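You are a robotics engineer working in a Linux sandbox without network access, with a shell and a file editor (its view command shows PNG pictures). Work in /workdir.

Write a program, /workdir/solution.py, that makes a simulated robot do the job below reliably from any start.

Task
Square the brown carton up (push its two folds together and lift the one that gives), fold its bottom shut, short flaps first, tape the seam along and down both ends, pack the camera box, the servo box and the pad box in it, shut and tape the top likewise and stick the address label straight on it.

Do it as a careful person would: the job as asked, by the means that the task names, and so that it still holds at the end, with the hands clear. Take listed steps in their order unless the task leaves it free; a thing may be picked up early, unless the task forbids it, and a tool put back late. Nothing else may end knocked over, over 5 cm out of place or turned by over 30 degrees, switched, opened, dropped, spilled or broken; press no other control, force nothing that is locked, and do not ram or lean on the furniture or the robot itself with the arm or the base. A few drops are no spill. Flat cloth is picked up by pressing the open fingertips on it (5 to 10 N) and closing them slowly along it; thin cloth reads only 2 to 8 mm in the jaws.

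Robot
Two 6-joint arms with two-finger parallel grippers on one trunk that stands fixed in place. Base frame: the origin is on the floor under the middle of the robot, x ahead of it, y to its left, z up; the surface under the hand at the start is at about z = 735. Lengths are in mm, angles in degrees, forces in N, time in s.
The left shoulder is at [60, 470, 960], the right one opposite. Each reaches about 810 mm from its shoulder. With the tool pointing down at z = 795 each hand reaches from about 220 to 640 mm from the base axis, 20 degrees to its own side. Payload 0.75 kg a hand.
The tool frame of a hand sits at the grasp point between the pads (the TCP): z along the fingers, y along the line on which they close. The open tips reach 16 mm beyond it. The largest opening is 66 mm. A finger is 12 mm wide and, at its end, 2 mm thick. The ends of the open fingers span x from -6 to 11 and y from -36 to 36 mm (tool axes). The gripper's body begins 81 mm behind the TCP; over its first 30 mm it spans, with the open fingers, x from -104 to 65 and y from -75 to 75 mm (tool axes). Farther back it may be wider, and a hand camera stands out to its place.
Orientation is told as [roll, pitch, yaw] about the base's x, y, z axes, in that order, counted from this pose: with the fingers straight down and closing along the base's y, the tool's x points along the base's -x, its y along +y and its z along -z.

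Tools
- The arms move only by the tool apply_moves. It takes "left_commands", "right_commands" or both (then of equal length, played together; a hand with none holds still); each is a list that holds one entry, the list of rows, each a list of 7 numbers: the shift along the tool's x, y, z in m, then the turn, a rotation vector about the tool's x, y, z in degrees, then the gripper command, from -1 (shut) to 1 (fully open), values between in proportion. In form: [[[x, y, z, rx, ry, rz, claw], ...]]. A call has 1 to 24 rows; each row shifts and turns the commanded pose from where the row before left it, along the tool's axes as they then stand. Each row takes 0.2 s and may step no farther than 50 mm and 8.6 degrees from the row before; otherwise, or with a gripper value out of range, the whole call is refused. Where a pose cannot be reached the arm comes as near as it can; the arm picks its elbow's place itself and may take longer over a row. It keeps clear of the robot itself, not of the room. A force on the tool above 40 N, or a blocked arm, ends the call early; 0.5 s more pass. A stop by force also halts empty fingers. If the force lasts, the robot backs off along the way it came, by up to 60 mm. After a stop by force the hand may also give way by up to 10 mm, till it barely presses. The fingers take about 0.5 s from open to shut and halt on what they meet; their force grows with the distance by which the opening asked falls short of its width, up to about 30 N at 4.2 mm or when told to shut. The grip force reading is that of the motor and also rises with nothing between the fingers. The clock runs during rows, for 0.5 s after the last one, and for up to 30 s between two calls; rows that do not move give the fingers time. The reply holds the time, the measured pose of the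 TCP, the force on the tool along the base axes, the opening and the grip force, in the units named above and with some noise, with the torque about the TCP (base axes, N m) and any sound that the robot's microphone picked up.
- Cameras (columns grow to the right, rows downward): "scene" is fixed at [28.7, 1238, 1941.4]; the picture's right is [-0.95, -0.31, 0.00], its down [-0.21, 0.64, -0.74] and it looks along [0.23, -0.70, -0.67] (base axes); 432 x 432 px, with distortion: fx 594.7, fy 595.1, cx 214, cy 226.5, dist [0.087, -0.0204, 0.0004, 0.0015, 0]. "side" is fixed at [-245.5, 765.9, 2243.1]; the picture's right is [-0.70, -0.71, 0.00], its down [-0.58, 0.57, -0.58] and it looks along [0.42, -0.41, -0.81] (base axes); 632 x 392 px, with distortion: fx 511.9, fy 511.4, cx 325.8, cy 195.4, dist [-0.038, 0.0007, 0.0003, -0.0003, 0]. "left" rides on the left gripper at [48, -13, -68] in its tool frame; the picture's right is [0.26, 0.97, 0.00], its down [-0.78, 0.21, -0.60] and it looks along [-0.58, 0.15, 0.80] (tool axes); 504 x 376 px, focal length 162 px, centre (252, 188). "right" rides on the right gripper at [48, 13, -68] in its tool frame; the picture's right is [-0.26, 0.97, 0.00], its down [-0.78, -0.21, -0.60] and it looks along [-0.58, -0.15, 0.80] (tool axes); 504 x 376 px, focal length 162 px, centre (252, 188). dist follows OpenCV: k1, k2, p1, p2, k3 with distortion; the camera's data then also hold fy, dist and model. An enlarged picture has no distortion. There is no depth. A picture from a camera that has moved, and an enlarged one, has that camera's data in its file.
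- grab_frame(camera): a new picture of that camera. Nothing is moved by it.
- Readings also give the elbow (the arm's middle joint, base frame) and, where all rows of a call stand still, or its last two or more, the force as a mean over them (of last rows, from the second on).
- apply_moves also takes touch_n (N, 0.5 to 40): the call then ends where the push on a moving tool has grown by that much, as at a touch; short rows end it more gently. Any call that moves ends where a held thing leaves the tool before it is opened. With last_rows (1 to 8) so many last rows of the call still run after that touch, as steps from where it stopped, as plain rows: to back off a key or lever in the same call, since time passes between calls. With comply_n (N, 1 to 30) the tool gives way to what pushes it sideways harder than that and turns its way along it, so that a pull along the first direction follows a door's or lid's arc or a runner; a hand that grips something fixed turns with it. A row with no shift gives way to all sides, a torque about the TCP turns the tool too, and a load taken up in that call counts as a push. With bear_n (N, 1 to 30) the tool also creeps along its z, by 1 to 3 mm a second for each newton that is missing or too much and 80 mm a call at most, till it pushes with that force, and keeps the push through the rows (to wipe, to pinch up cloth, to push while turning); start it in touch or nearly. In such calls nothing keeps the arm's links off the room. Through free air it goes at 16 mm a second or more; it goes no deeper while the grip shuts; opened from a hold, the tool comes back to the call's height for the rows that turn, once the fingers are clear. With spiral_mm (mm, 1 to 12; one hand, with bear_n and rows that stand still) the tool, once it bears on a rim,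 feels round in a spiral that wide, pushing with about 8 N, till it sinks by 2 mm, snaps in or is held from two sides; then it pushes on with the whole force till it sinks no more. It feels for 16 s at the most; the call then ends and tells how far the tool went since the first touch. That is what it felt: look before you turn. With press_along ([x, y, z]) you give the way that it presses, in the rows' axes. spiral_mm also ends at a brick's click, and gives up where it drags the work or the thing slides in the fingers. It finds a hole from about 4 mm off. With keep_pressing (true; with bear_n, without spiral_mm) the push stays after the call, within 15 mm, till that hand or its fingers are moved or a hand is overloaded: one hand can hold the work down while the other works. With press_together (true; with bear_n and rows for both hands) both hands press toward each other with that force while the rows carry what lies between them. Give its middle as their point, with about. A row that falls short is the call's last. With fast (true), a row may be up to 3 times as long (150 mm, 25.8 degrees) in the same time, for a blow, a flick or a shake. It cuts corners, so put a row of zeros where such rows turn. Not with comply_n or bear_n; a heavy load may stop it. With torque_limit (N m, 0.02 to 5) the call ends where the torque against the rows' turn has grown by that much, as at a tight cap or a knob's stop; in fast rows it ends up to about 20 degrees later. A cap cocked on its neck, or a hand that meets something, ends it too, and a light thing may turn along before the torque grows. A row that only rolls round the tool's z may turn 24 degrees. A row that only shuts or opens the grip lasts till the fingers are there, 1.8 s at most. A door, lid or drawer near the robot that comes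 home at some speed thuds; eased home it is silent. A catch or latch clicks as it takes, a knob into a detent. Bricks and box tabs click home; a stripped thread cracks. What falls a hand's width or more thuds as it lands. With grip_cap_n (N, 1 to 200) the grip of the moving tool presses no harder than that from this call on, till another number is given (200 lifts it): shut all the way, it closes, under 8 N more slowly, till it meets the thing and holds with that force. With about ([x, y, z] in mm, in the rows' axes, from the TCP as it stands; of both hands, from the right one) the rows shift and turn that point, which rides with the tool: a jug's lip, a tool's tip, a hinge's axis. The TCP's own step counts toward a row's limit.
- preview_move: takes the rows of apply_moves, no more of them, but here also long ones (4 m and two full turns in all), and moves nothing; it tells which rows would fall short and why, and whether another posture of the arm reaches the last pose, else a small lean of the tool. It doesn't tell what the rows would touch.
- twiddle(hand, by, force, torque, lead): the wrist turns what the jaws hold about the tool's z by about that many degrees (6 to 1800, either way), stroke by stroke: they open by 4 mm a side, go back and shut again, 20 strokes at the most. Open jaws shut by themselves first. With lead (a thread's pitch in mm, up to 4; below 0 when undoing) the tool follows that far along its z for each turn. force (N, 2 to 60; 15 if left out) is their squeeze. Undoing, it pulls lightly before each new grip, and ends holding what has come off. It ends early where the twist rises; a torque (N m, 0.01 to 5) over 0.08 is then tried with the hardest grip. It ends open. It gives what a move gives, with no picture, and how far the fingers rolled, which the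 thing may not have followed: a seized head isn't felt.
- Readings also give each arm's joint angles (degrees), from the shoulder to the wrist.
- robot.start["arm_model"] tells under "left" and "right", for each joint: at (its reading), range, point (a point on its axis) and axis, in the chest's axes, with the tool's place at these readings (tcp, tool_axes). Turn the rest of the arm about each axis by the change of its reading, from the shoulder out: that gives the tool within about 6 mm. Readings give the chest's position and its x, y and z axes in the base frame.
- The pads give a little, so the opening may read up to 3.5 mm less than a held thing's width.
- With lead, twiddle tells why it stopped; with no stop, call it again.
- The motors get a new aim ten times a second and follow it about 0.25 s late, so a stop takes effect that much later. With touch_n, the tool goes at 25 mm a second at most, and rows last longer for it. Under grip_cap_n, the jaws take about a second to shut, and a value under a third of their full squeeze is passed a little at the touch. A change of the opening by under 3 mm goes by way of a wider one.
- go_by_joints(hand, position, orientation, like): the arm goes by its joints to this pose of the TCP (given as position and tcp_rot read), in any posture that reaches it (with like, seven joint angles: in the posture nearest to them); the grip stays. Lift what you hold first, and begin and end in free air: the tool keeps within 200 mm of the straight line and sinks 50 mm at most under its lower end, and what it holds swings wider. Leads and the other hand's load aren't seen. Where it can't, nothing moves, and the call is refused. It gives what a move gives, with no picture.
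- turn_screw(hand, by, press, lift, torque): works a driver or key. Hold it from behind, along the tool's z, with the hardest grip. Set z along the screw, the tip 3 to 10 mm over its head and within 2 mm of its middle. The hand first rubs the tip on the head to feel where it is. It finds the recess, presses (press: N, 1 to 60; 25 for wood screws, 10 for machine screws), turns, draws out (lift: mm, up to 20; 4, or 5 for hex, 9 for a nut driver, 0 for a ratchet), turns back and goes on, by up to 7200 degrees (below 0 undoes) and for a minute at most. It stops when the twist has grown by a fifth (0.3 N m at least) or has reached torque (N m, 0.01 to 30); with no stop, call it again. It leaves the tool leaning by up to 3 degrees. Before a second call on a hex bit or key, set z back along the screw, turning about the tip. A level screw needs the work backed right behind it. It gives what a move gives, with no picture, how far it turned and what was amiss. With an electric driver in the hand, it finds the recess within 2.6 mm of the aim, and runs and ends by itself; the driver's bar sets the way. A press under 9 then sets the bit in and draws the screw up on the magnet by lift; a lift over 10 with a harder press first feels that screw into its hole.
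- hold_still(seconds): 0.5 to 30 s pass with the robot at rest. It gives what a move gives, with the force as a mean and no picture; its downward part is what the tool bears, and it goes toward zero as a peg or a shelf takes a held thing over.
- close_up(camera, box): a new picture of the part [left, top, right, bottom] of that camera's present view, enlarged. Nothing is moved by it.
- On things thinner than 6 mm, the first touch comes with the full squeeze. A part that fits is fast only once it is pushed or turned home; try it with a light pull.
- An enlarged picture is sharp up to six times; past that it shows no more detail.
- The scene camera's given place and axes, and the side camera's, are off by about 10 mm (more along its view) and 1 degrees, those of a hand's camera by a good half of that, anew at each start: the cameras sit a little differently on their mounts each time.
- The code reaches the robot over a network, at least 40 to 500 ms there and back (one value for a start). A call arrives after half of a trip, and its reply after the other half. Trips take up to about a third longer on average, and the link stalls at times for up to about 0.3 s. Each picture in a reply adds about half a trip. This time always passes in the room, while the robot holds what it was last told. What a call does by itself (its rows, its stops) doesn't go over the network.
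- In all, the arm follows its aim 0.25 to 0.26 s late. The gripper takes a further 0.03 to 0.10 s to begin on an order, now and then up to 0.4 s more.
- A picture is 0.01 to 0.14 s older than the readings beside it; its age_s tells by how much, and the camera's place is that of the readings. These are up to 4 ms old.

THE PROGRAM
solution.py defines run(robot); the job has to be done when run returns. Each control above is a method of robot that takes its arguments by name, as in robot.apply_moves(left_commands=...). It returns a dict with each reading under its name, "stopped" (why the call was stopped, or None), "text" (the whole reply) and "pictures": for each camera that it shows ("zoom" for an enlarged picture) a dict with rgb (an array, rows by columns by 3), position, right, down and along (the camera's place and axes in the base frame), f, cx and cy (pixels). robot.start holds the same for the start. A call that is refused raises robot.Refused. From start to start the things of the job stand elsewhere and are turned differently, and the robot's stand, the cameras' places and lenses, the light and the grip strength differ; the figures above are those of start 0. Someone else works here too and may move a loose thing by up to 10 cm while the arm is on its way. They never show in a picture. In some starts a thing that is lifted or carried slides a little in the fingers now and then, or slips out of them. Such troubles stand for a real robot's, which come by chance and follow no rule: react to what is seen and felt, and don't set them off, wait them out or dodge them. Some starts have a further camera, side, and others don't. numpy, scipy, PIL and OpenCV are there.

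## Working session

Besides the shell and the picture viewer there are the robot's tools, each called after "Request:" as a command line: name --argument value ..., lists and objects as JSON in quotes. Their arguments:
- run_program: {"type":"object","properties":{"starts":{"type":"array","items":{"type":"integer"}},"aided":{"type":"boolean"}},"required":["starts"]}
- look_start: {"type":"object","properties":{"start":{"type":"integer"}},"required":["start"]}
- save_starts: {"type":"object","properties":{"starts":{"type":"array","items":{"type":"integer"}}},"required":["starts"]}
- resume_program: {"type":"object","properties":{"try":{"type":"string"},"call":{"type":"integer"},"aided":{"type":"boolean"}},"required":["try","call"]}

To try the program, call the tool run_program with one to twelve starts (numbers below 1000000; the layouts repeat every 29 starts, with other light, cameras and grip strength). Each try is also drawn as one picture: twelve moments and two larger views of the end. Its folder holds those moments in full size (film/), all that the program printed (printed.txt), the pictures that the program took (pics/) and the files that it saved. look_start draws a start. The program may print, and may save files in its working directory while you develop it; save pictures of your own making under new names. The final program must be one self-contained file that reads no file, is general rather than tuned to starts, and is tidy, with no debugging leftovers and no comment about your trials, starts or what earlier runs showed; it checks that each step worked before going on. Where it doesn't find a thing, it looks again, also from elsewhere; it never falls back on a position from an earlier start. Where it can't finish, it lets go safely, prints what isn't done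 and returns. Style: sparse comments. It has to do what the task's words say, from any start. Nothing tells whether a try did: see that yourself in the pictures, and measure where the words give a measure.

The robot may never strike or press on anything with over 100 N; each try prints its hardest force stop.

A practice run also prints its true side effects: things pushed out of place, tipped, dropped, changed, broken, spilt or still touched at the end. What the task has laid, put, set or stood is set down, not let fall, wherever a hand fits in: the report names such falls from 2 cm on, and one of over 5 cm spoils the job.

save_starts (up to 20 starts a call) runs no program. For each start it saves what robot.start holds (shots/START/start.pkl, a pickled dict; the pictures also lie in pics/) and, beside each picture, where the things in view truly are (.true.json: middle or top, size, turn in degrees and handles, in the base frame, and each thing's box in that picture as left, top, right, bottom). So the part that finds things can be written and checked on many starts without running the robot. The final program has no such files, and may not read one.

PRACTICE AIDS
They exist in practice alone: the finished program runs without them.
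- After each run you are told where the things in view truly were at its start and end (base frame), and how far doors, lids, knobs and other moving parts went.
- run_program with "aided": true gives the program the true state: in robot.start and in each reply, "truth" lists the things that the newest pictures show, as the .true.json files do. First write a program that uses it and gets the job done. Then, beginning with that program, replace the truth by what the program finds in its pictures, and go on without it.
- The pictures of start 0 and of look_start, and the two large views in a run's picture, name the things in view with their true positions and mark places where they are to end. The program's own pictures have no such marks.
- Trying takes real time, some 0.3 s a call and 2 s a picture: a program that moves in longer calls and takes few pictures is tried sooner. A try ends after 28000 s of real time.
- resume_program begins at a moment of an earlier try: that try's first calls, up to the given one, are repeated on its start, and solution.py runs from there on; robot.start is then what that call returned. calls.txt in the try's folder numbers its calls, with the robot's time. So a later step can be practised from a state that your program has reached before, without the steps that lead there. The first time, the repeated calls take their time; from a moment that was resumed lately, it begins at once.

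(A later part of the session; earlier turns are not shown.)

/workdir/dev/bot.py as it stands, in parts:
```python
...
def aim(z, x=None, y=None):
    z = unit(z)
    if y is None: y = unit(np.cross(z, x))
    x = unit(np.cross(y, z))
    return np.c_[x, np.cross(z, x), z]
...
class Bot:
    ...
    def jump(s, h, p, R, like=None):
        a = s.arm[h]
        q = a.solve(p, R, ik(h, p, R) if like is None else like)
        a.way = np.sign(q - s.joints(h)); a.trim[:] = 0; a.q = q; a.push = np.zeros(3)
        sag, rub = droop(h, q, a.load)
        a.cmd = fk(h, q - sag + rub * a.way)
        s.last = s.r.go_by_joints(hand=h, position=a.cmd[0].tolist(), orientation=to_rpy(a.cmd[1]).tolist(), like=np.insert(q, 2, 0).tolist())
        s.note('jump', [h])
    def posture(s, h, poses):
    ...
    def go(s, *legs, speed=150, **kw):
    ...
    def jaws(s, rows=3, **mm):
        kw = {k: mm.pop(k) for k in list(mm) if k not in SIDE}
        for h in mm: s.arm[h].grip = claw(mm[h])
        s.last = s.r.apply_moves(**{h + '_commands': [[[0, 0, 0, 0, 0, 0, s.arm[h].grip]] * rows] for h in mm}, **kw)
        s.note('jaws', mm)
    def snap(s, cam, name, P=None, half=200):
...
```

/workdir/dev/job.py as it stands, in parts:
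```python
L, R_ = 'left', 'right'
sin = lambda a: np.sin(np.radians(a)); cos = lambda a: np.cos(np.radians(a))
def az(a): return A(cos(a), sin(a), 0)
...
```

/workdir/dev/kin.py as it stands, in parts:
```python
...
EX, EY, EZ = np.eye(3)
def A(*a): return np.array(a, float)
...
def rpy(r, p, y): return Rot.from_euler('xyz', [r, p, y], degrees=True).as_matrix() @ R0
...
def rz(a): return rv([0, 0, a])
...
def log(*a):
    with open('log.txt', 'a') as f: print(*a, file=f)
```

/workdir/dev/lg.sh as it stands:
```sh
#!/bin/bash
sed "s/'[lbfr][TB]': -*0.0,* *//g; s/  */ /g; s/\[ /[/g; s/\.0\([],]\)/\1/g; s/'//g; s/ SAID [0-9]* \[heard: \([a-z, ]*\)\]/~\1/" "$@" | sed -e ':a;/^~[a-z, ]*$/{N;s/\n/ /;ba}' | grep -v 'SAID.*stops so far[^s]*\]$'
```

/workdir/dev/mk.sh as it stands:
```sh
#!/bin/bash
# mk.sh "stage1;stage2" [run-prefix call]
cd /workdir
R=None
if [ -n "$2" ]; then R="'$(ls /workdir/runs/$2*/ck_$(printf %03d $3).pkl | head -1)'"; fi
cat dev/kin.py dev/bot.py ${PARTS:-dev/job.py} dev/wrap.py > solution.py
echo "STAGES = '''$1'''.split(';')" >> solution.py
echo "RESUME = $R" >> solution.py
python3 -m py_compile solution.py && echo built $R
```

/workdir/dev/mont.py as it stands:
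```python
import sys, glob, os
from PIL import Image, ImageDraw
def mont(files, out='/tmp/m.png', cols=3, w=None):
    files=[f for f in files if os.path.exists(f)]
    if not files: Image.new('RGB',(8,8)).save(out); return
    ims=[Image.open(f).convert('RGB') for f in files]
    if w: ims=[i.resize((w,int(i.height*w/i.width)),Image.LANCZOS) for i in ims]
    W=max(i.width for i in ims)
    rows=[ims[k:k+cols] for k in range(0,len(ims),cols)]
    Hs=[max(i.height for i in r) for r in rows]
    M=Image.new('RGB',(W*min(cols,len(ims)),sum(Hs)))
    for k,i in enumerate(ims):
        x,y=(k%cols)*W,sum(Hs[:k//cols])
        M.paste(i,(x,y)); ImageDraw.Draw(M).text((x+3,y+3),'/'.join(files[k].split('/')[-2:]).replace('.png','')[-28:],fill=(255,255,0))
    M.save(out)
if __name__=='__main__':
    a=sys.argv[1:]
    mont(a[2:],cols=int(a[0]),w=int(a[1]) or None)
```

Request:
resume_program --try "053_start0" --call 299 --aided true

```text
start 0: the program ran to its end; ended at 597 s after 69 calls; force stops 0; side effects: none; picture: runs/054_start0/film.png
truly, at the start (base frame, mm): brown carton middle [361.0, 96.0, 737.0], turned -94.0 degrees; camera box middle [613.0, 236.0, 752.0], turned 89.0 degrees; brown carton inside top [317.0, 99.0, 813.0], turned -94.0 degrees; servo box middle [523.0, 282.0, 755.0], turned -104.0 degrees; pad box middle [439.0, 391.0, 751.0], turned 6.0 degrees; address label middle [498.0, -450.0, 810.0], turned -100.0 degrees; ball of twine middle [435.0, 520.0, 770.0], turned -90.0 degrees; brown carton back bottom flap middle [261.0, -47.0, 746.0], turned to 0.0 degrees (shut 90.0, open 0.0); brown carton back wall middle [350.0, -54.0, 746.0], turned to 178.0 degrees (shut 90.0, open 0.0); brown carton left wall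 middle [364.0, 131.0, 743.0], turned to 2.0 degrees (shut 90.0, open 0.0); brown carton left top flap middle [449.0, 124.0, 743.0], turned to 0.0 degrees (shut 90.0, open 0.0); brown carton back top flap middle [438.0, -61.0, 746.0], turned to 0.0 degrees (shut 90.0, open 0.0); brown carton front bottom flap middle [273.0, 103.0, 737.0], turned to 0.0 degrees (shut 90.0, open 0.0); brown carton left bottom flap middle [279.0, 137.0, 743.0], turned to 0.0 degrees (shut 90.0, open 0.0); brown carton front top flap middle [450.0, 89.0, 737.0], turned to 0.0 degrees (shut 90.0, open 0.0); red tape gun middle [433.0, -275.0, 764.0], turned -5.0 degrees
truly, at the end (base frame, mm): brown carton middle [365.0, -59.0, 787.0], turned 146.0 degrees; address label middle [498.0, -450.0, 810.0], turned -100.0 degrees; red tape gun middle [435.0, -275.0, 764.0], turned -6.0 degrees; label feeder middle [531.0, -456.0, 772.0], turned -100.0 degrees; brown carton front top flap middle [387.0, -27.0, 838.0], turned to 90.3 degrees (shut 90.0, open 0.0); brown carton left top flap middle [469.0, -36.0, 834.0], turned to 90.5 degrees (shut 90.0, open 0.0); brown carton left wall middle [501.0, -57.0, 787.0], turned to 89.6 degrees (shut 90.0, open 0.0); ball of twine middle [435.0, 520.0, 770.0], turned -90.0 degrees; brown carton back top flap middle [429.0, 38.0, 838.0], turned to 90.4 degrees (shut 90.0, open 0.0); brown carton right top flap middle [346.0, 46.0, 834.0], turned to 90.8 degrees (shut 90.0, open 0.0); brown carton back wall middle [450.0, 69.0, 787.0], turned to 90.4 degrees (shut 90.0, open 0.0); brown carton right wall middle [314.0, 67.0, 787.0], turned to 89.6 degrees (shut 90.0, open 0.0); letter tray middle [745.0, 500.0, 767.0], turned -90.0 degrees; second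 hole punch lever middle [785.0, -373.0, 793.0], turned to -0.0 degrees (shut 0.0, open 16.0); leaflet middle [789.0, 70.0, 868.0], turned -97.0 degrees; hole punch middle [795.0, -370.0, 754.0], turned -75.0 degrees
truly, parts that move: brown carton back bottom flap turns from 90 (shut) to 0 (open) degrees: 0 at the start, 0 to 90 on the way, 90 at the end; brown carton back wall turns from 90 (shut) to 0 (open) degrees: 178 at the start, 90.4 to 178 on the way, 90.4 at the end; brown carton left wall turns from 90 (shut) to 0 (open) degrees: 2 at the start, 2 to 89.6 on the way, 89.6 at the end; brown carton left top flap turns from 90 (shut) to 0 (open) degrees: 0 at the start, 0 to 92.3 on the way, 90.5 at the end; brown carton back top flap turns from 90 (shut) to 0 (open) degrees: 0 at the start, 0 to 90.5 on the way, 90.4 at the end; brown carton front bottom flap turns from 90 (shut) to 0 (open) degrees: 0 at the start, 0 to 90 on the way, 90 at the end; brown carton left bottom flap turns from 90 (shut) to 0 (open) degrees: 0 at the start, 0 to 89.8 on the way, 89.7 at the end; brown carton front top flap turns from 90 (shut) to 0 (open) degrees: 0 at the start, 0 to 90.5 on the way, 90.3 at the end
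```

```bash
cd /workdir; d=$(ls -d runs/* | tail -1); dev/lg.sh $d/log.txt | grep -v 'truth [pku]' | sed 's/ {.*//; s/\] \[[-0-9. ]*\] F/] F/; s/move \(.\) \[[^]]*\]/\1/' | cut -c1-110 ; python3 dev/mont.py 4 400 $d/k1.png $d/q[023].png $d/p[356].png $d/u1.png
```

```text
===== hold call 299
494 jump l [368. 31.6 936.3] err [0.3 -0.4 -0.2] F [-3.4 4.4 0. ] op 0.2 
495 l err [0.6 -0.8 -0.8] F [0.3 -0.9 1.7] op 65.9 
497 l err [2.2 -2.8 7.8] F [-1.6 0.4 8.7] op 65.4 
===== done hold call 304
===== tape5 call 304
499 l err [0.6 -1.9 4. ] F [-6.4 3.9 36.3] op 65.3 
 truth q0 ([366, -59, 787], 146, 90)
502 r err [0.4 -0.9 -3.2] F [-5.9 -1.5 -1.9] op 21.7 
inhand [-0. 6. 0.] [40.4 -15.4 0.9] twist -0.4 94
504 r err [0.8 0. 3.3] F [6.8 1.3 -7.7] op 21.7 
~rip 505 r err [0.1 -0.1 2.2] F [1.7 -3.6 -3. ] op 23.0 
 truth q0 ([366, -59, 787], 146, 90)
507 r err [-0.5 1.2 2.6] F [5.4 -2.8 -7.4] op 23.2 
~rip 508 r err [-0.6 1.4 1.7] F [4.5 -1.7 -7.7] op 23.2 
509 r err [-0.5 1.4 1.4] F [5.5 -2.2 -8.1] op 23.2 
~rip 510 r err [-0.6 1.5 1.9] F [5.5 -1.8 -7.5] op 23.2 
511 r err [-1.5 1.5 1.3] F [5.3 -2.7 -7.4] op 23.2 
513 r err [-0.9 -0.3 1.9] F [1.8 0.8 -8.3] op 22.1 
 truth q0 ([366, -59, 787], 146, 90)
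518 r err [0.9 -2.4 -0.5] F [5.3 2. -6.3] op 21.7 
~rip 520 r err [-0.6 -0.3 1.2] F [1.3 0. 9. ] op 21.7 
521 r err [1.2 -1.3 1. ] F [5.7 2. 0.2] op 21.7 
~rip 522 r err [0.3 -1.7 0.9] F [4. 2.1 0.9] op 21.7 
524 r err [1.1 -1. 0.7] F [4.7 3.5 0.7] op 21.7 
~rip 525 r err [0.9 -1.7 0.8] F [4.4 3.8 1. ] op 21.7 
 truth q0 ([366, -59, 787], 146, 90)
===== done tape5 call 327
===== tape6 call 327
529 l err [-1.2 0.1 -0.7] F [3.8 -3.7 -1.3] op 65.8 
 truth q1 ([366, -59, 787], 146, 90)
533 l err [-0.5 1. 0.2] F [-5.6 2.3 -0.9] op 0.0 
~rip 535 r err [1.8 -0.1 1.2] F [3.3 3.6 0.4] op 21.7 
~rip 537 r err [-0.3 -1.7 1.5] F [4. 3.4 1.2] op 21.7 
~rip, rip 539 r err [1.5 1.1 1.2] F [-0.8 -2.2 5.9] op 21.7 
~rip 542 r err [1.8 0.3 0.9] F [-0.2 -4.5 7.3] op 21.7 
~rip 544 r err [3. 0.6 -0.3] F [0.3 -5.3 7.1] op 21.7 
 truth q2 ([366, -59, 787], 146, 90)
===== done tape6 call 337
===== tape6b call 337
548 l err [0.8 -0.7 2.8] F [0. 4.1 32.3] op 0.0 
553 r err [-1. 1.4 -2.4] F [-0.6 -4.5 -1.5] op 21.7 
~rip 555 r err [-0.8 1.2 0.2] F [-4.6 1. -1.9] op 23.3 
556 r err [-0.3 0.9 -2.4] F [-4.9 0.1 -1.5] op 23.4 
557 r err [-0.2 0.8 -3.1] F [-4.9 -3. -0.5] op 23.7 
~rip 558 r err [0.6 1.7 -2.1] F [-4.6 -3.1 -0.2] op 23.7 
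559 r err [0.8 1.4 -2.4] F [-4.4 -3.9 -1.9] op 23.7 
~snap, rip 560 r err [0.9 1.6 -0.7] F [-3.9 -1.5 -1.6] op 23.7 
562 r err [1.1 1.1 0.5] F [-4.3 -0.2 -0.9] op 23.7 
 truth q3 ([366, -59, 787], 146, 90)
563 r err [-0.2 1.4 -4.4] F [-0.2 -6.1 -2.2] op 23.7 
565 r err [0.2 0.3 1.9] F [0.3 5.9 -6.5] op 23.7 
566 r err [-0.7 0.2 -3.2] F [1. -5.6 -1.8] op 23.7 
567 r err [-0.3 -0.2 -3.3] F [-0.2 -6. -1.4] op 23.7 
~snap 568 r err [0.1 0.5 -2.3] F [0.6 -5.8 -3.1] op 23.7 
570 r err [0.2 -0.5 2.1] F [0.7 5.8 -4.9] op 22.7 
573 l err [-0.7 -1.3 3. ] F [0.8 0.7 -1.7] op 0.0 
576 l err [-1.5 -1.1 2.2] F [-0.3 -0.9 -3.1] op 0.0 
===== done tape6b call 357
===== put_gun call 357
581 r err [0.7 -2.4 -2. ] F [-4.6 -3.5 -4.2] op 22.0 
inhand [-0. 6.2 0. ] [45.6 -15.4 1.3] twist -1.8 90
[34.8 17.4 95. -57.2 -25.7 44.9] [31.9 4.7 109.5 -6.7 61.6 -146.1]
587 r err [-0.4 -0.3 -1. ] F [0. -0.3 -3.1] op 21.7 
588 r err [-0.7 -1.1 -1. ] F [-1.8 -1.6 -2.9] op 21.7 
590 r err [-1.9 -0.6 1.1] F [0.5 -0.5 -3.3] op 21.7 
591 r err [-1.1 -0. 1.4] F [-1.4 0.4 0.4] op 21.7 
593 r err [0. 0.6 5.1] F [-4.9 -2.9 13.9] op 21.7 
594 r err [-0.2 0.5 3. ] F [0.3 1. -1.6] op 21.7 
595 jaws r [386.4 -286.3 759.4] err [0.3 -0.3 3.4] F [0.9 -0.3 -0.9] op 49.7 
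597 r err [0.8 1.2 -2. ] F [-0.5 0. -3.3] op 49.7 
{name: red tape gun, centre: [435, -275, 764], size: [307, 125, 58], yaw: -6, tilt: 0, foot_top_z: [735, 793],
===== done put_gun call 368
```

View /tmp/m.png

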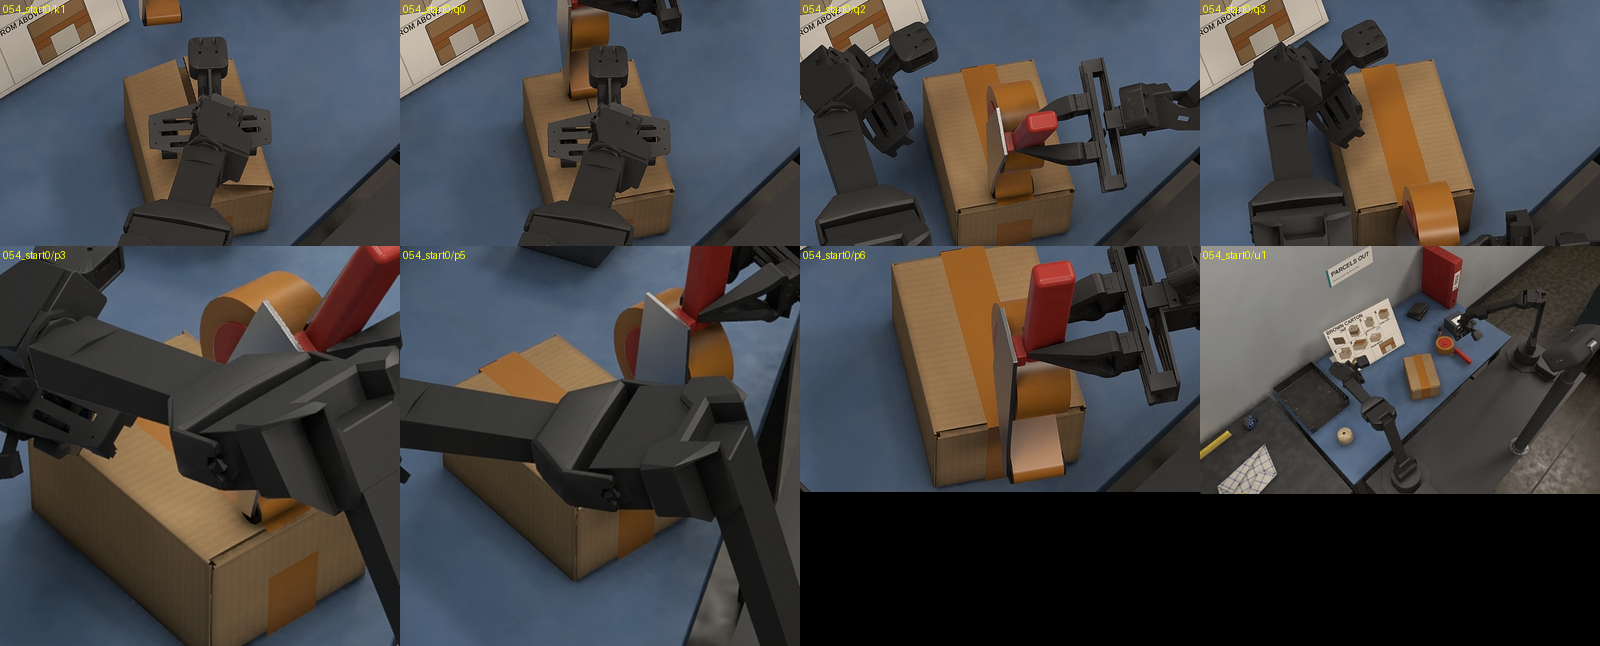

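```bash
cd /workdir; cat >> dev/job.py <<'E'
    def lab0(s):
        s.snap('side', 'a0', s.C + 800 * EZ, 150); s.snap('scene', 'a1', s.C + 800 * EZ, 150)
        Lc = A(498, -450, 810); d = az(-10)
        s.jump(R_, A(470, -450, 930), rpy(0, 0, 0)); s.snap(R_, 'a2')
        s.snap('scene', 'a3', Lc, 130); s.snap('side', 'a4', Lc, 130)
        s.jump(R_, A(400, -430, 860), rpy(0, -45, -10)); s.snap(R_, 'a5')
        s.jump(R_, A(480, -340, 850), rpy(-45, 0, 0) @ rz(90)); s.snap(R_, 'a6')
        log(s.T['address label'], s.T['label feeder'])
        s.snap('side', 'a7', A(789, 70, 868), 190)
E
dev/mk.sh "lab0" 054 368
```

```text
built '/workdir/runs/054_start0/ck_368.pkl'
```

Request:
resume_program --try "054_start0" --call 368 --aided true

```text
start 0: the program ran to its end; ended at 595 s after 3 calls; force stops 0; side effects: pk gun is still touched; picture: runs/055_start0/film.png
truly, at the start (base frame, mm): brown carton middle [361.0, 96.0, 737.0], turned -94.0 degrees; camera box middle [613.0, 236.0, 752.0], turned 89.0 degrees; brown carton inside top [317.0, 99.0, 813.0], turned -94.0 degrees; servo box middle [523.0, 282.0, 755.0], turned -104.0 degrees; pad box middle [439.0, 391.0, 751.0], turned 6.0 degrees; address label middle [498.0, -450.0, 810.0], turned -100.0 degrees; ball of twine middle [435.0, 520.0, 770.0], turned -90.0 degrees; brown carton back bottom flap middle [261.0, -47.0, 746.0], turned to 0.0 degrees (shut 90.0, open 0.0); brown carton back wall middle [350.0, -54.0, 746.0], turned to 178.0 degrees (shut 90.0, open 0.0); brown carton left wall middle [364.0, 131.0, 743.0], turned to 2.0 degrees (shut 90.0, open 0.0); brown carton left top flap middle [449.0, 124.0, 743.0], turned to 0.0 degrees (shut 90.0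, open 0.0); brown carton back top flap middle [438.0, -61.0, 746.0], turned to 0.0 degrees (shut 90.0, open 0.0); brown carton front bottom flap middle [273.0, 103.0, 737.0], turned to 0.0 degrees (shut 90.0, open 0.0); brown carton left bottom flap middle [279.0, 137.0, 743.0], turned to 0.0 degrees (shut 90.0, open 0.0); brown carton front top flap middle [450.0, 89.0, 737.0], turned to 0.0 degrees (shut 90.0, open 0.0); red tape gun middle [433.0, -275.0, 764.0], turned -5.0 degrees
truly, at the end (base frame, mm): brown carton middle [552.0, -179.0, 787.0], turned 153.0 degrees; address label middle [498.0, -450.0, 810.0], turned -100.0 degrees; red tape gun middle [488.0, -277.0, 1007.0], turned -87.0 degrees; brown carton front top flap middle [570.0, -145.0, 838.0], turned to 90.3 degrees (shut 90.0, open 0.0); brown carton right top flap middle [522.0, -76.0, 834.0], turned to 90.0 degrees (shut 90.0, open 0.0); brown carton back top flap middle [604.0, -76.0, 838.0], turned to 90.3 degrees (shut 90.0, open 0.0); brown carton left top flap middle [653.0, -144.0, 834.0], turned to 90.0 degrees (shut 90.0, open 0.0); brown carton right wall middle [488.0, -59.0, 787.0], turned to 89.6 degrees (shut 90.0, open 0.0); ball of twine middle [435.0, 520.0, 770.0], turned -90.0 degrees; brown carton back wall middle [622.0, -42.0, 787.0], turned to 90.4 degrees (shut 90.0, open 0.0); label feeder middle [531.0, -456.0, 772.0], turned -100.0 degrees; letter tray middle [745.0, 500.0, 767.0], turned -90.0 degrees; second hole punch lever middle [785.0, -373.0, 793.0], turned to -0.0 degrees (shut 0.0, open 16.0)
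truly, parts that move: brown carton back bottom flap turns from 90 (shut) to 0 (open) degrees: 0 at the start, 0 to 0 on the way, 0 at the end; brown carton back wall turns from 90 (shut) to 0 (open) degrees: 178 at the start, 90.4 to 178 on the way, 90.4 at the end; brown carton left wall turns from 90 (shut) to 0 (open) degrees: 2 at the start, 2 to 2 on the way, 2 at the end; brown carton left top flap turns from 90 (shut) to 0 (open) degrees: 0 at the start, 0 to 92.5 on the way, 90 at the end; brown carton back top flap turns from 90 (shut) to 0 (open) degrees: 0 at the start, 0 to 90.5 on the way, 90.3 at the end; brown carton front bottom flap turns from 90 (shut) to 0 (open) degrees: 0 at the start, 0 to 0 on the way, 0 at the end; brown carton left bottom flap turns from 90 (shut) to 0 (open) degrees: 0 at the start, 0 to 89.8 on the way, 89.7 at the end; brown carton front top flap turns from 90 (shut) to 0 (open) degrees: 0 at the start, 0 to 90.5 on the way, 90.3 at the end
```

```bash
cd /workdir; d=$(ls -d runs/* | tail -1); grep -v truth $d/log.txt | cut -c1-400 ; python3 dev/mont.py 4 480 $d/a[0-7].png
```

```text
===== lab0 call 368
Traceback (most recent call last):
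  File "solution.py", line 601, in run
    try: eval('job.' + name + ('' if '(' in name else '()'))
         ~~~~^^^^^^^^^^^^^^^^^^^^^^^^^^^^^^^^^^^^^^^^^^^^^^^
  File "<string>", line 1, in <module>
  File "solution.py", line 570, in lab0
    s.jump(R_, A(470, -450, 930), rpy(0, 0, 0)); s.snap(R_, 'a2')
    ~~~~~~^^^^^^^^^^^^^^^^^^^^^^^^^^^^^^^^^^^^^
  File "solution.py", line 122, in jump
    s.last = s.r.go_by_joints(hand=h, position=a.cmd[0].tolist(), orientation=to_rpy(a.cmd[1]).tolist(), like=np.insert(q, 2, 0).tolist())
             ~~~~~~~~~~~~~~~~^^^^^^^^^^^^^^^^^^^^^^^^^^^^^^^^^^^^^^^^^^^^^^^^^^^^^^^^^^^^^^^^^^^^^^^^^^^^^^^^^^^^^^^^^^^^^^^^^^^^^^^^^^^^^
  File "solution.py", line 583, in call
    out = f(**kw); s.n += 1
Refused: it found no way there; nothing moved
```

View /tmp/m.png

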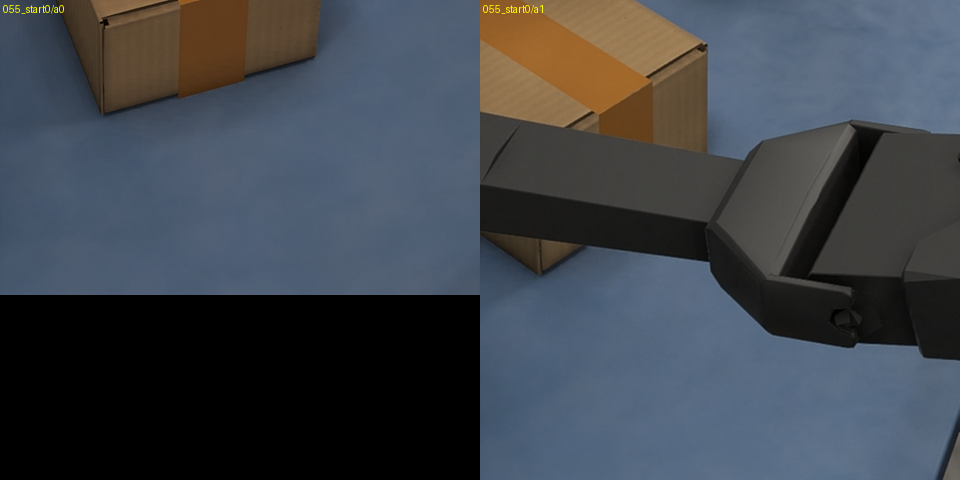

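```bash
cd /workdir; grep -n 'snap' runs/054_start0/log.txt runs/045_start0/log.txt | cut -c1-200; sed -n '338,358p' runs/054_start0/calls.txt | cut -c1-150; tail -32 runs/055_start0/calls.txt | cut -c1-150; cat dev/gun1.py | head -30; ls /tmp/*.png
```

```text
runs/054_start0/log.txt:67:   SAID 345 ['heard: snap, rip']
runs/054_start0/log.txt:75:   SAID 352 ['heard: snap']
runs/045_start0/log.txt:21:   SAID 132 ['heard: snap']
338 548.1 s apply_moves
339 553.2 s apply_moves
340 555.0 s apply_moves
341 556.1 s apply_moves
342 557.2 s apply_moves
343 558.3 s apply_moves
344 559.4 s apply_moves
345 560.5 s apply_moves
346 561.6 s apply_moves
347 561.8 s close_up
348 563.2 s apply_moves
349 564.9 s apply_moves
350 566.0 s apply_moves
351 567.2 s apply_moves
352 568.3 s apply_moves
353 570.2 s apply_moves
354 572.8 s apply_moves
355 575.8 s apply_moves
356 576.1 s close_up
357 576.5 s close_up
358 581.1 s apply_moves
339 552.8 s apply_moves
340 554.5 s apply_moves
341 555.7 s apply_moves
342 556.8 s apply_moves
343 557.8 s apply_moves
344 558.9 s apply_moves
345 560.1 s apply_moves
346 561.2 s apply_moves
347 561.4 s close_up
348 562.8 s apply_moves
349 564.5 s apply_moves
350 565.6 s apply_moves
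351 566.8 s apply_moves
352 567.9 s apply_moves
353 569.5 s apply_moves
354 572.1 s apply_moves
355 575.0 s apply_moves
356 575.3 s close_up
357 575.7 s close_up
358 580.3 s apply_moves
359 580.5 s close_up
360 584.0 s apply_moves
361 584.8 s apply_moves
362 586.5 s apply_moves
363 587.6 s apply_moves
364 588.9 s apply_moves
365 589.8 s apply_moves
366 591.9 s apply_moves
367 593.7 s apply_moves
368 593.9 s grab_frame
369 594.2 s close_up
370 594.7 s close_up
exec(open('/workdir/dev/kin.py').read()); exec(open('/workdir/dev/vis0.py').read())
import json,sys
MP=A(48,13,-68); MR=np.c_[unit([-.26,.97,0]),unit([-.78,-.21,-.6]),unit([-.58,-.15,.8])]
s=pickle.load(open('/workdir/shots/0/start.pkl','rb'))
Rt=rpy(*s['right_tcp_rot']); C,R=cam(s['pictures']['right']); MP=Rt.T@(C-s['right_position']); MR=Rt.T@R
print(MP,MR)
off=A(-.58,0,.33,2.47,-1.09,4.35)
mount=A(*map(float,sys.argv[1:7]))
def load(f):
    p=json.load(open(f+'.json')); p['rgb']=np.array(Image.open(f+'.png').convert('RGB'))
    C,R=cam(p); Rt=R@np.linalg.inv(MR); U,_,V=np.linalg.svd(Rt); Rt=U@V; pt=C-Rt@MP
    q=ik('right',pt,Rt); p1,R1=fk('right',q+off)
    return p,p1+R1@(MP+mount[:3]),R1@rv(mount[3:])@MR
def ortho(f,z,s=.35):
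    p,C,R=load(f)
    U,V=np.meshgrid(np.arange(-170,170,s),np.arange(80,-80,-s))
    P=A(433,-275,z)+np.stack([U,V,U*0],-1)@rz(-5).T
    uv,_=project(p,C,R,P)
    im=cv2.remap(p['rgb'],uv[...,0].astype('f4'),uv[...,1].astype('f4'),cv2.INTER_CUBIC)
    for u in range(-160,170,20):
        x=int((u+170)/s); cv2.putText(im,str(u),(x-10,12),0,.35,(255,255,0))
        for v in range(-60,80,20): cv2.circle(im,(x,int((80-v)/s)),1,(255,255,0),-1)
    for v in range(-60,80,20): cv2.putText(im,str(v),(0,int((80-v)/s)),0,.35,(255,255,0))
    return im
d='/workdir/runs/003_start0/pics/'
ims=[ortho(d+'003_zoom',775),ortho(d+'007_zoom',790),ortho(d+'010_zoom',790),ortho(d+'010_zoom',737)]
cv2.imwrite('/tmp/m.png',np.vstack([np.hstack(ims[:2]),np.hstack(ims[2:])])[...,::-1])
/tmp/a.png
/tmp/b.png
/tmp/m.png
/tmp/m1.png
```

```bash
cd /workdir; python3 dev/gun1.py 5.29 6.58 -7.56 -.75 -.37 -.05 >/dev/null
```

```text
(no output)
```

View /tmp/m.png

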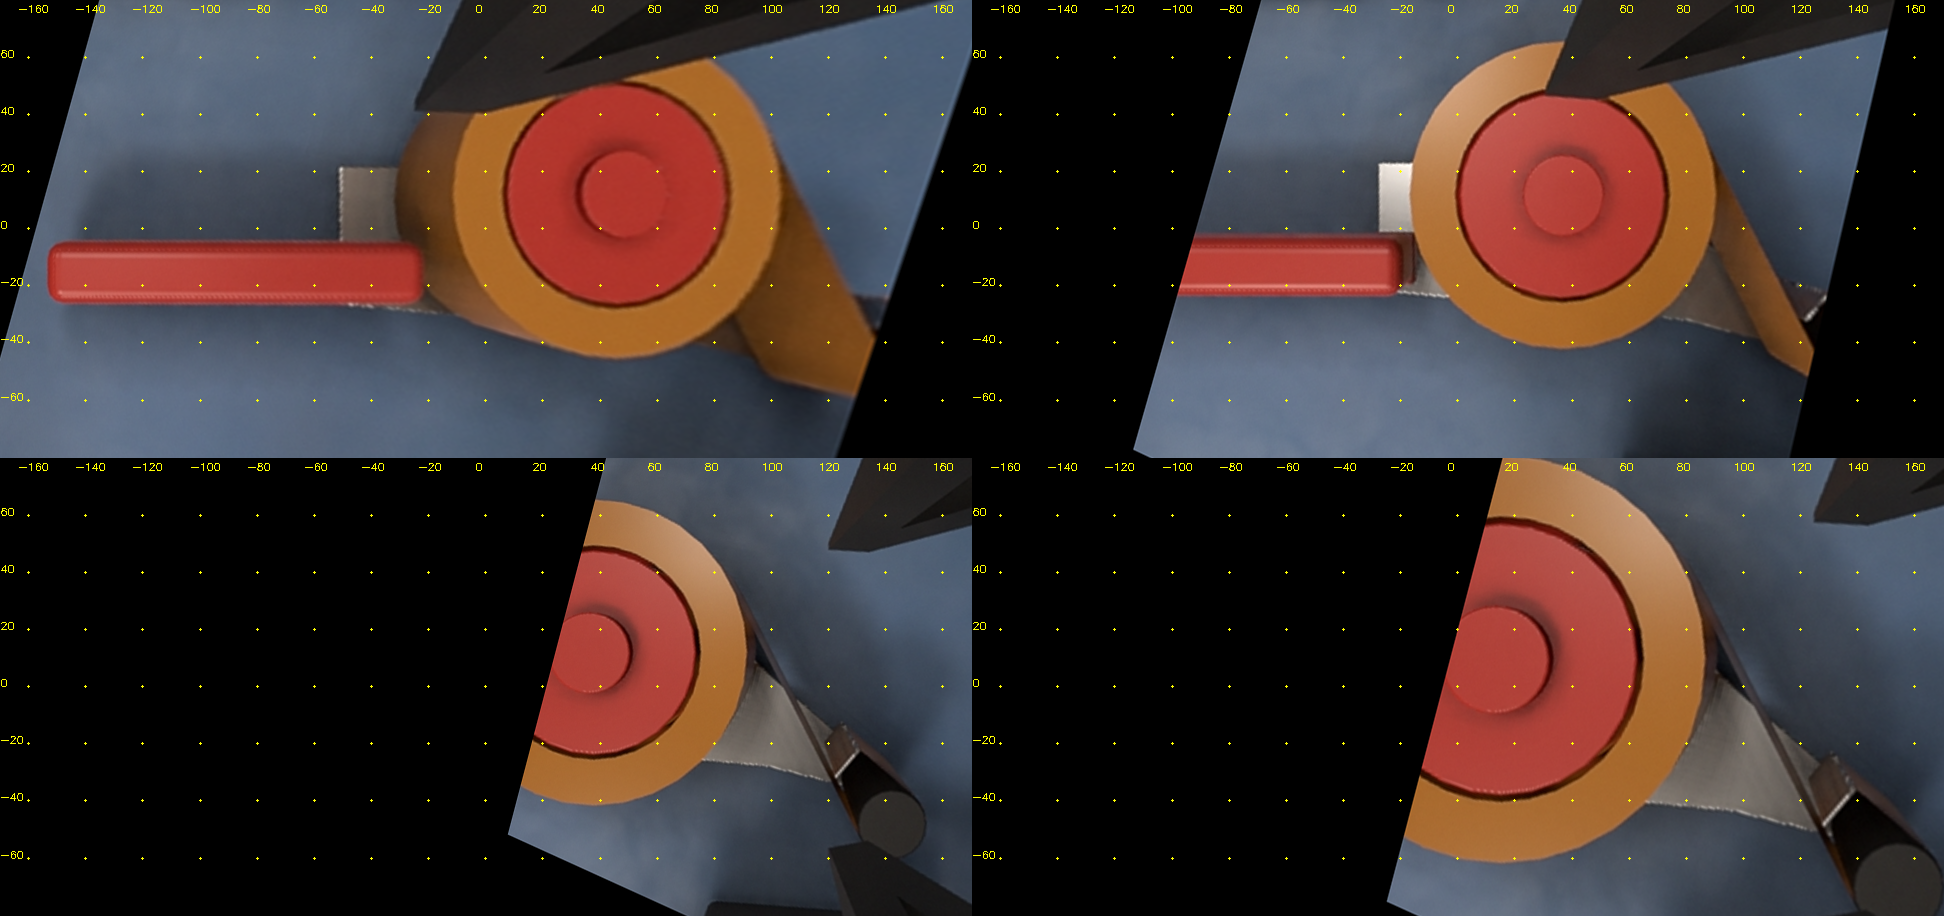

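```bash
cd /workdir; cat >> dev/job.py <<'E'
    def lab0(s):
        Lc = A(498, -450, 810); d = az(-10)
        s.jump(R_, A(490, -450, 900), rpy(0, 0, -10) @ rz(0)); s.snap(R_, 'a2')
        s.jump(R_, A(420, -437, 850), rpy(0, -45, -10)); s.snap(R_, 'a5')
        s.jump(R_, A(490, -350, 830), aim(A(-.1, -.8, -.6), x=EZ)); s.snap(R_, 'a6')
        log(s.T['address label'], s.T['label feeder'])
        s.jump(R_, A(300, -200, 1000), rpy(0, 0, 0))
        s.snap('scene', 'a3', Lc, 130); s.snap('side', 'a4', Lc, 130)
        s.snap('side', 'a7', A(789, 70, 868), 190)
E
dev/mk.sh "lab0"
```

```text
built None
```

Request:
run_program --starts '[0]' --aided true

```text
start 0: the program ran to its end; ended at 13 s after 10 calls; force stops 0; side effects: none; picture: runs/056_start0/film.png
truly, at the start (base frame, mm): brown carton middle [361.0, 96.0, 737.0], turned -94.0 degrees; camera box middle [613.0, 236.0, 752.0], turned 89.0 degrees; brown carton inside top [317.0, 99.0, 813.0], turned -94.0 degrees; servo box middle [523.0, 282.0, 755.0], turned -104.0 degrees; pad box middle [439.0, 391.0, 751.0], turned 6.0 degrees; address label middle [498.0, -450.0, 810.0], turned -100.0 degrees; ball of twine middle [435.0, 520.0, 770.0], turned -90.0 degrees; brown carton back bottom flap middle [261.0, -47.0, 746.0], turned to 0.0 degrees (shut 90.0, open 0.0); brown carton back wall middle [350.0, -54.0, 746.0], turned to 178.0 degrees (shut 90.0, open 0.0); brown carton left wall middle [364.0, 131.0, 743.0], turned to 2.0 degrees (shut 90.0, open 0.0); brown carton left top flap middle [449.0, 124.0, 743.0], turned to 0.0 degrees (shut 90.0, open 0.0); brown carton back top flap middle [438.0, -61.0, 746.0], turned to 0.0 degrees (shut 90.0, open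 0.0); brown carton front bottom flap middle [273.0, 103.0, 737.0], turned to 0.0 degrees (shut 90.0, open 0.0); brown carton left bottom flap middle [279.0, 137.0, 743.0], turned to 0.0 degrees (shut 90.0, open 0.0); brown carton front top flap middle [450.0, 89.0, 737.0], turned to 0.0 degrees (shut 90.0, open 0.0); red tape gun middle [433.0, -275.0, 764.0], turned -5.0 degrees
truly, at the end (base frame, mm): brown carton middle [361.0, 96.0, 737.0], turned -94.0 degrees; camera box middle [613.0, 236.0, 752.0], turned 89.0 degrees; brown carton inside top [317.0, 99.0, 813.0], turned -94.0 degrees; servo box middle [523.0, 282.0, 755.0], turned -104.0 degrees; pad box middle [439.0, 391.0, 751.0], turned 6.0 degrees; address label middle [498.0, -450.0, 810.0], turned -100.0 degrees; red tape gun middle [433.0, -275.0, 764.0], turned -5.0 degrees; brown carton back wall middle [350.0, -54.0, 746.0], turned to 178.0 degrees (shut 90.0, open 0.0); brown carton back bottom flap middle [261.0, -47.0, 746.0], turned to 0.0 degrees (shut 90.0, open 0.0); ball of twine middle [435.0, 520.0, 770.0], turned -90.0 degrees; brown carton back top flap middle [438.0, -61.0, 746.0], turned to 0.0 degrees (shut 90.0, open 0.0); brown carton left wall middle [364.0, 131.0, 743.0], turned to 2.0 degrees (shut 90.0, open 0.0); brown carton left top flap middle [449.0, 124.0, 743.0], turned to 0.0 degrees (shut 90.0, open 0.0); brown carton left bottom flap middle [279.0, 137.0, 743.0], turned to 0.0 degrees (shut 90.0, open 0.0); brown carton front top flap middle [450.0, 89.0, 737.0], turned to 0.0 degrees (shut 90.0, open 0.0); brown carton front bottom flap middle [273.0, 103.0, 737.0], turned to 0.0 degrees (shut 90.0, open 0.0)
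truly, parts that move: brown carton back bottom flap turns from 90 (shut) to 0 (open) degrees: 0 at the start, 0 to 0 on the way, 0 at the end; brown carton back wall turns from 90 (shut) to 0 (open) degrees: 178 at the start, 178 to 178 on the way, 178 at the end; brown carton left wall turns from 90 (shut) to 0 (open) degrees: 2 at the start, 2 to 2 on the way, 2 at the end; brown carton left top flap turns from 90 (shut) to 0 (open) degrees: 0 at the start, 0 to 0 on the way, 0 at the end; brown carton back top flap turns from 90 (shut) to 0 (open) degrees: 0 at the start, 0 to 0 on the way, 0 at the end; brown carton front bottom flap turns from 90 (shut) to 0 (open) degrees: 0 at the start, 0 to 0 on the way, 0 at the end; brown carton left bottom flap turns from 90 (shut) to 0 (open) degrees: 0 at the start, 0 to 0 on the way, 0 at the end; brown carton front top flap turns from 90 (shut) to 0 (open) degrees: 0 at the start, 0 to 0 on the way, 0 at the end
```

```bash
cd /workdir; d=$(ls -d runs/* | tail -1); grep -v truth $d/log.txt | cut -c1-400 ; python3 dev/mont.py 3 600 $d/a[0-7].png
```

```text
===== lab0 call 0
2 jump r [ 490. -450.  900.] err [ 0.3 -0.7  1.2] [-0.2 -0.3  0.3] F [6.2 0.3 0.3] op 66.1   
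6 jump r [ 420. -437.  850.] err [ 0.8 -0.3  0.5] [-0.  -0.2 -0.2] F [ 3.9  1.  -2.2] op 66.1   
10 jump r [ 490. -350.  830.] err [-0.7 -0.1 -0.1] [-0.3  0.4  0. ] F [-5.8 -3.7  0.9] op 66.1   
{'name': 'address label', 'centre': [498.0, -450.0, 810.0], 'size': [76.0, 100.0, 0.0], 'yaw': -100.0, 'tilt': 0, 'foot_top_z': [809.0, 811.0]} {'name': 'label feeder', 'centre': [531.0, -456.0, 772.0], 'size': [120.0, 118.0, 75.0], 'yaw': -100.0, 'tilt': 0, 'foot_top_z': [735.0, 810.0]}
12 jump r [ 300. -200. 1000.] err [0.2 0.3 0.5] [-0.1 -0.3  0.1] F [3.4 4.2 0.3] op 66.1   
===== done lab0 call 10
```

View /tmp/m.png

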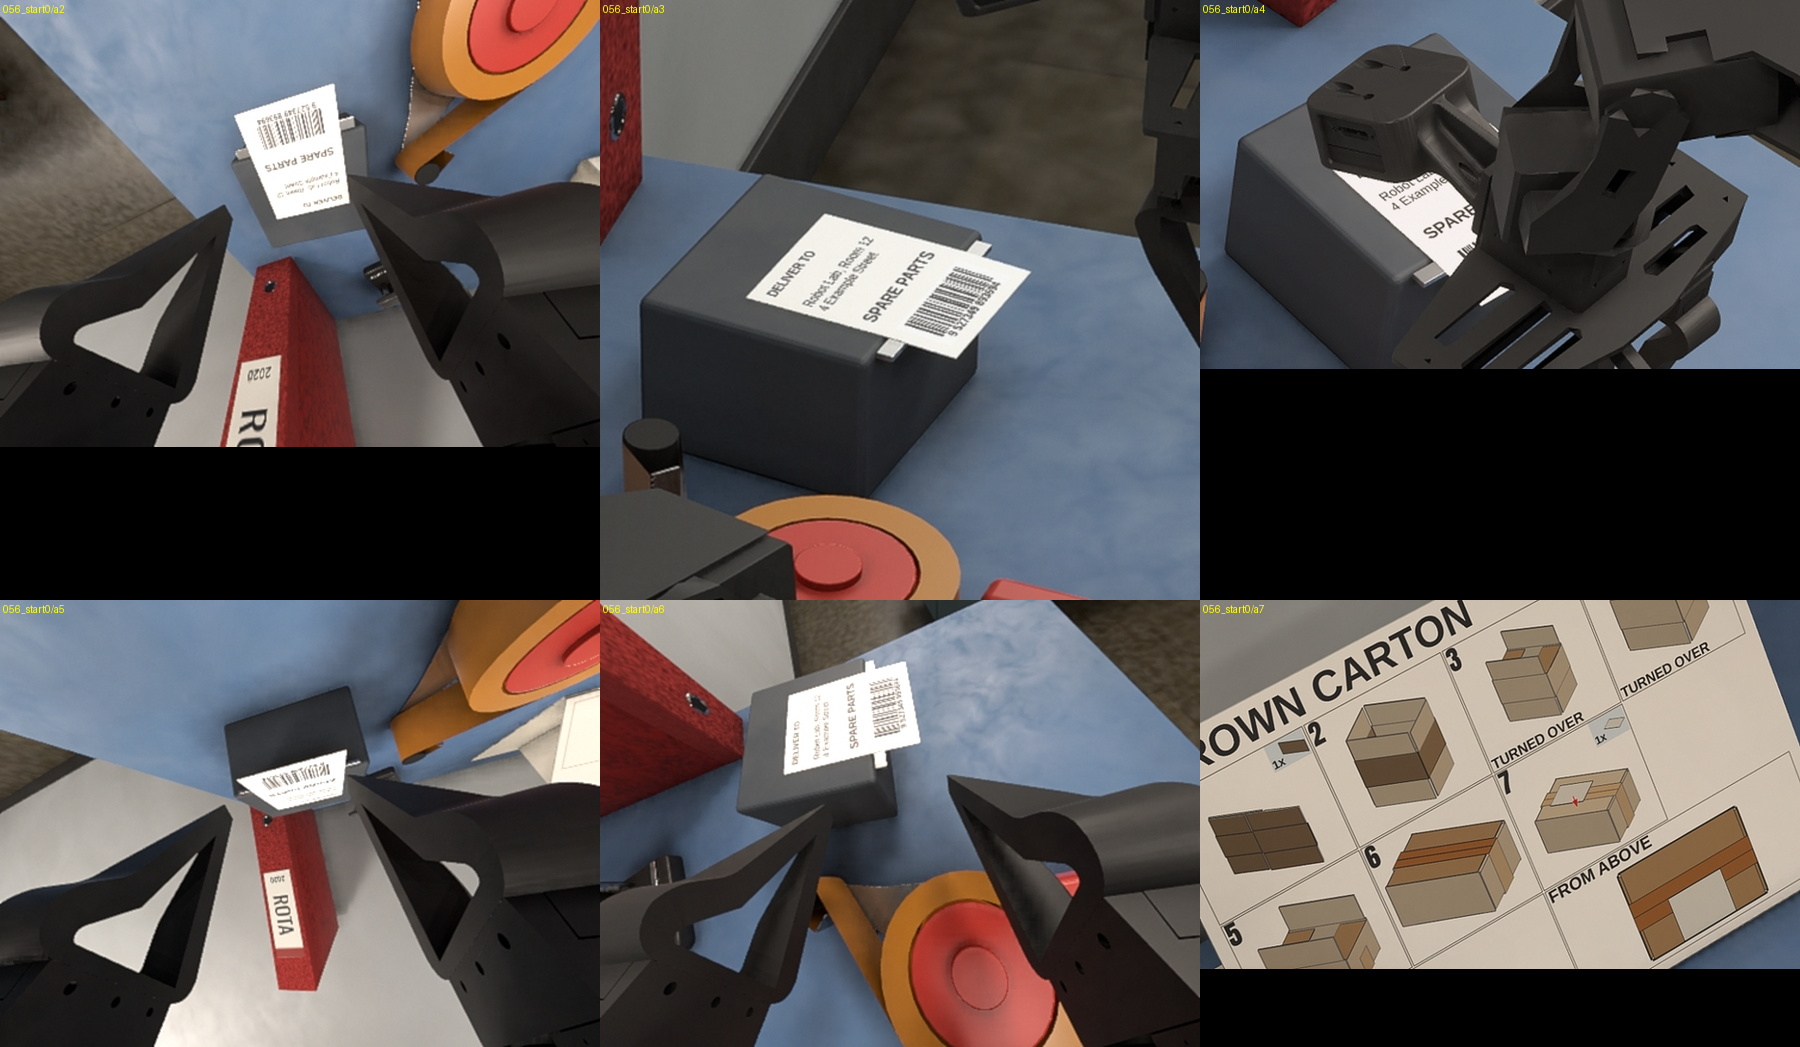

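```bash
cd /workdir; cat >> dev/job.py <<'E'
    def lsnap(s, name, P):
        s.snap('scene', name, P, 110); t = s.T['address label']; log('label', t['centre'], t['yaw'], t['tilt'], t['size'], t['foot_top_z'])
    def lab1(s, pitch=25):
        Lc = A(498, -450, 810); d = az(-10); E = Lc - 50 * d
        R = aim(d * cos(pitch) - EZ * sin(pitch), x=np.cross(d, EZ))
        tip = lambda a, z, g=None: {R_: (E + a * d + z * EZ - R @ A(0, 0, 16), R, g)}
        poses = [tip(-30, 50)[R_], tip(12, 0)[R_], tip(-100, 50)[R_]]
        ease, q = s.posture(R_, poses); log(ease, q)
        s.jump(R_, *poses[0][:2], like=q); s.go(tip(-15, -2, 24)); s.snap(R_, 'a0')
        s.go(tip(12, -3), speed=40); s.lsnap('a1', Lc)
        s.jaws(right=0, rows=4); s.lsnap('a2', Lc)
        s.go(tip(-10, 5), speed=30); s.lsnap('a3', Lc)
        s.go(tip(-40, 15), speed=30); s.lsnap('a4', Lc - 30 * d)
        s.go(tip(-75, 30), speed=30); s.lsnap('a5', Lc - 60 * d)
        s.go(tip(-75, 100), speed=60); s.lsnap('a6', Lc - 80 * d + 80 * EZ); s.snap(R_, 'a7')
E
dev/mk.sh "lab1"
```

```text
built None
```

Request:
run_program --starts '[0]' --aided true

```text
start 0: the program ran to its end; ended at 20 s after 16 calls; force stops 0; side effects: pk label is still touched; picture: runs/057_start0/film.png
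truly, at the start (base frame, mm): brown carton middle [361.0, 96.0, 737.0], turned -94.0 degrees; camera box middle [613.0, 236.0, 752.0], turned 89.0 degrees; brown carton inside top [317.0, 99.0, 813.0], turned -94.0 degrees; servo box middle [523.0, 282.0, 755.0], turned -104.0 degrees; pad box middle [439.0, 391.0, 751.0], turned 6.0 degrees; address label middle [498.0, -450.0, 810.0], turned -100.0 degrees; ball of twine middle [435.0, 520.0, 770.0], turned -90.0 degrees; brown carton back bottom flap middle [261.0, -47.0, 746.0], turned to 0.0 degrees (shut 90.0, open 0.0); brown carton back wall middle [350.0, -54.0, 746.0], turned to 178.0 degrees (shut 90.0, open 0.0); brown carton left wall middle [364.0, 131.0, 743.0], turned to 2.0 degrees (shut 90.0, open 0.0); brown carton left top flap middle [449.0, 124.0, 743.0], turned to 0.0 degrees (shut 90.0, open 0.0); brown carton back top flap middle [438.0, -61.0, 746.0], turned to 0.0 degrees (shut 90.0, open 0.0); brown carton front bottom flap middle [273.0, 103.0, 737.0], turned to 0.0 degrees (shut 90.0, open 0.0); brown carton left bottom flap middle [279.0, 137.0, 743.0], turned to 0.0 degrees (shut 90.0, open 0.0); brown carton front top flap middle [450.0, 89.0, 737.0], turned to 0.0 degrees (shut 90.0, open 0.0); red tape gun middle [433.0, -275.0, 764.0], turned -5.0 degrees
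truly, at the end (base frame, mm): brown carton middle [361.0, 96.0, 737.0], turned -94.0 degrees; camera box middle [613.0, 236.0, 752.0], turned 89.0 degrees; brown carton inside top [317.0, 99.0, 813.0], turned -94.0 degrees; servo box middle [523.0, 282.0, 755.0], turned -104.0 degrees; pad box middle [439.0, 391.0, 751.0], turned 6.0 degrees; address label middle [403.0, -434.0, 890.0], turned -100.0 degrees; label feeder middle [531.0, -456.0, 772.0], turned -100.0 degrees; red tape gun middle [433.0, -275.0, 764.0], turned -5.0 degrees; ball of twine middle [435.0, 520.0, 770.0], turned -90.0 degrees; brown carton left wall middle [364.0, 131.0, 743.0], turned to 2.0 degrees (shut 90.0, open 0.0); brown carton left top flap middle [449.0, 124.0, 743.0], turned to 0.0 degrees (shut 90.0, open 0.0); brown carton left bottom flap middle [279.0, 137.0, 743.0], turned to 0.0 degrees (shut 90.0, open 0.0); brown carton front top flap middle [450.0, 89.0, 737.0], turned to 0.0 degrees (shut 90.0, open 0.0); brown carton front bottom flap middle [273.0, 103.0, 737.0], turned to 0.0 degrees (shut 90.0, open 0.0); brown carton right wall middle [347.0, -89.0, 739.0], turned to 2.0 degrees (shut 90.0, open 0.0); brown carton right top flap middle [432.0, -95.0, 739.0], turned to -0.0 degrees (shut 90.0, open 0.0)
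truly, parts that move: brown carton back bottom flap turns from 90 (shut) to 0 (open) degrees: 0 at the start, 0 to 0 on the way, 0 at the end; brown carton back wall turns from 90 (shut) to 0 (open) degrees: 178 at the start, 178 to 178 on the way, 178 at the end; brown carton left wall turns from 90 (shut) to 0 (open) degrees: 2 at the start, 2 to 2 on the way, 2 at the end; brown carton left top flap turns from 90 (shut) to 0 (open) degrees: 0 at the start, 0 to 0 on the way, 0 at the end; brown carton back top flap turns from 90 (shut) to 0 (open) degrees: 0 at the start, 0 to 0 on the way, 0 at the end; brown carton front bottom flap turns from 90 (shut) to 0 (open) degrees: 0 at the start, 0 to 0 on the way, 0 at the end; brown carton left bottom flap turns from 90 (shut) to 0 (open) degrees: 0 at the start, 0 to 0 on the way, 0 at the end; brown carton front top flap turns from 90 (shut) to 0 (open) degrees: 0 at the start, 0 to 0 on the way, 0 at the end
```

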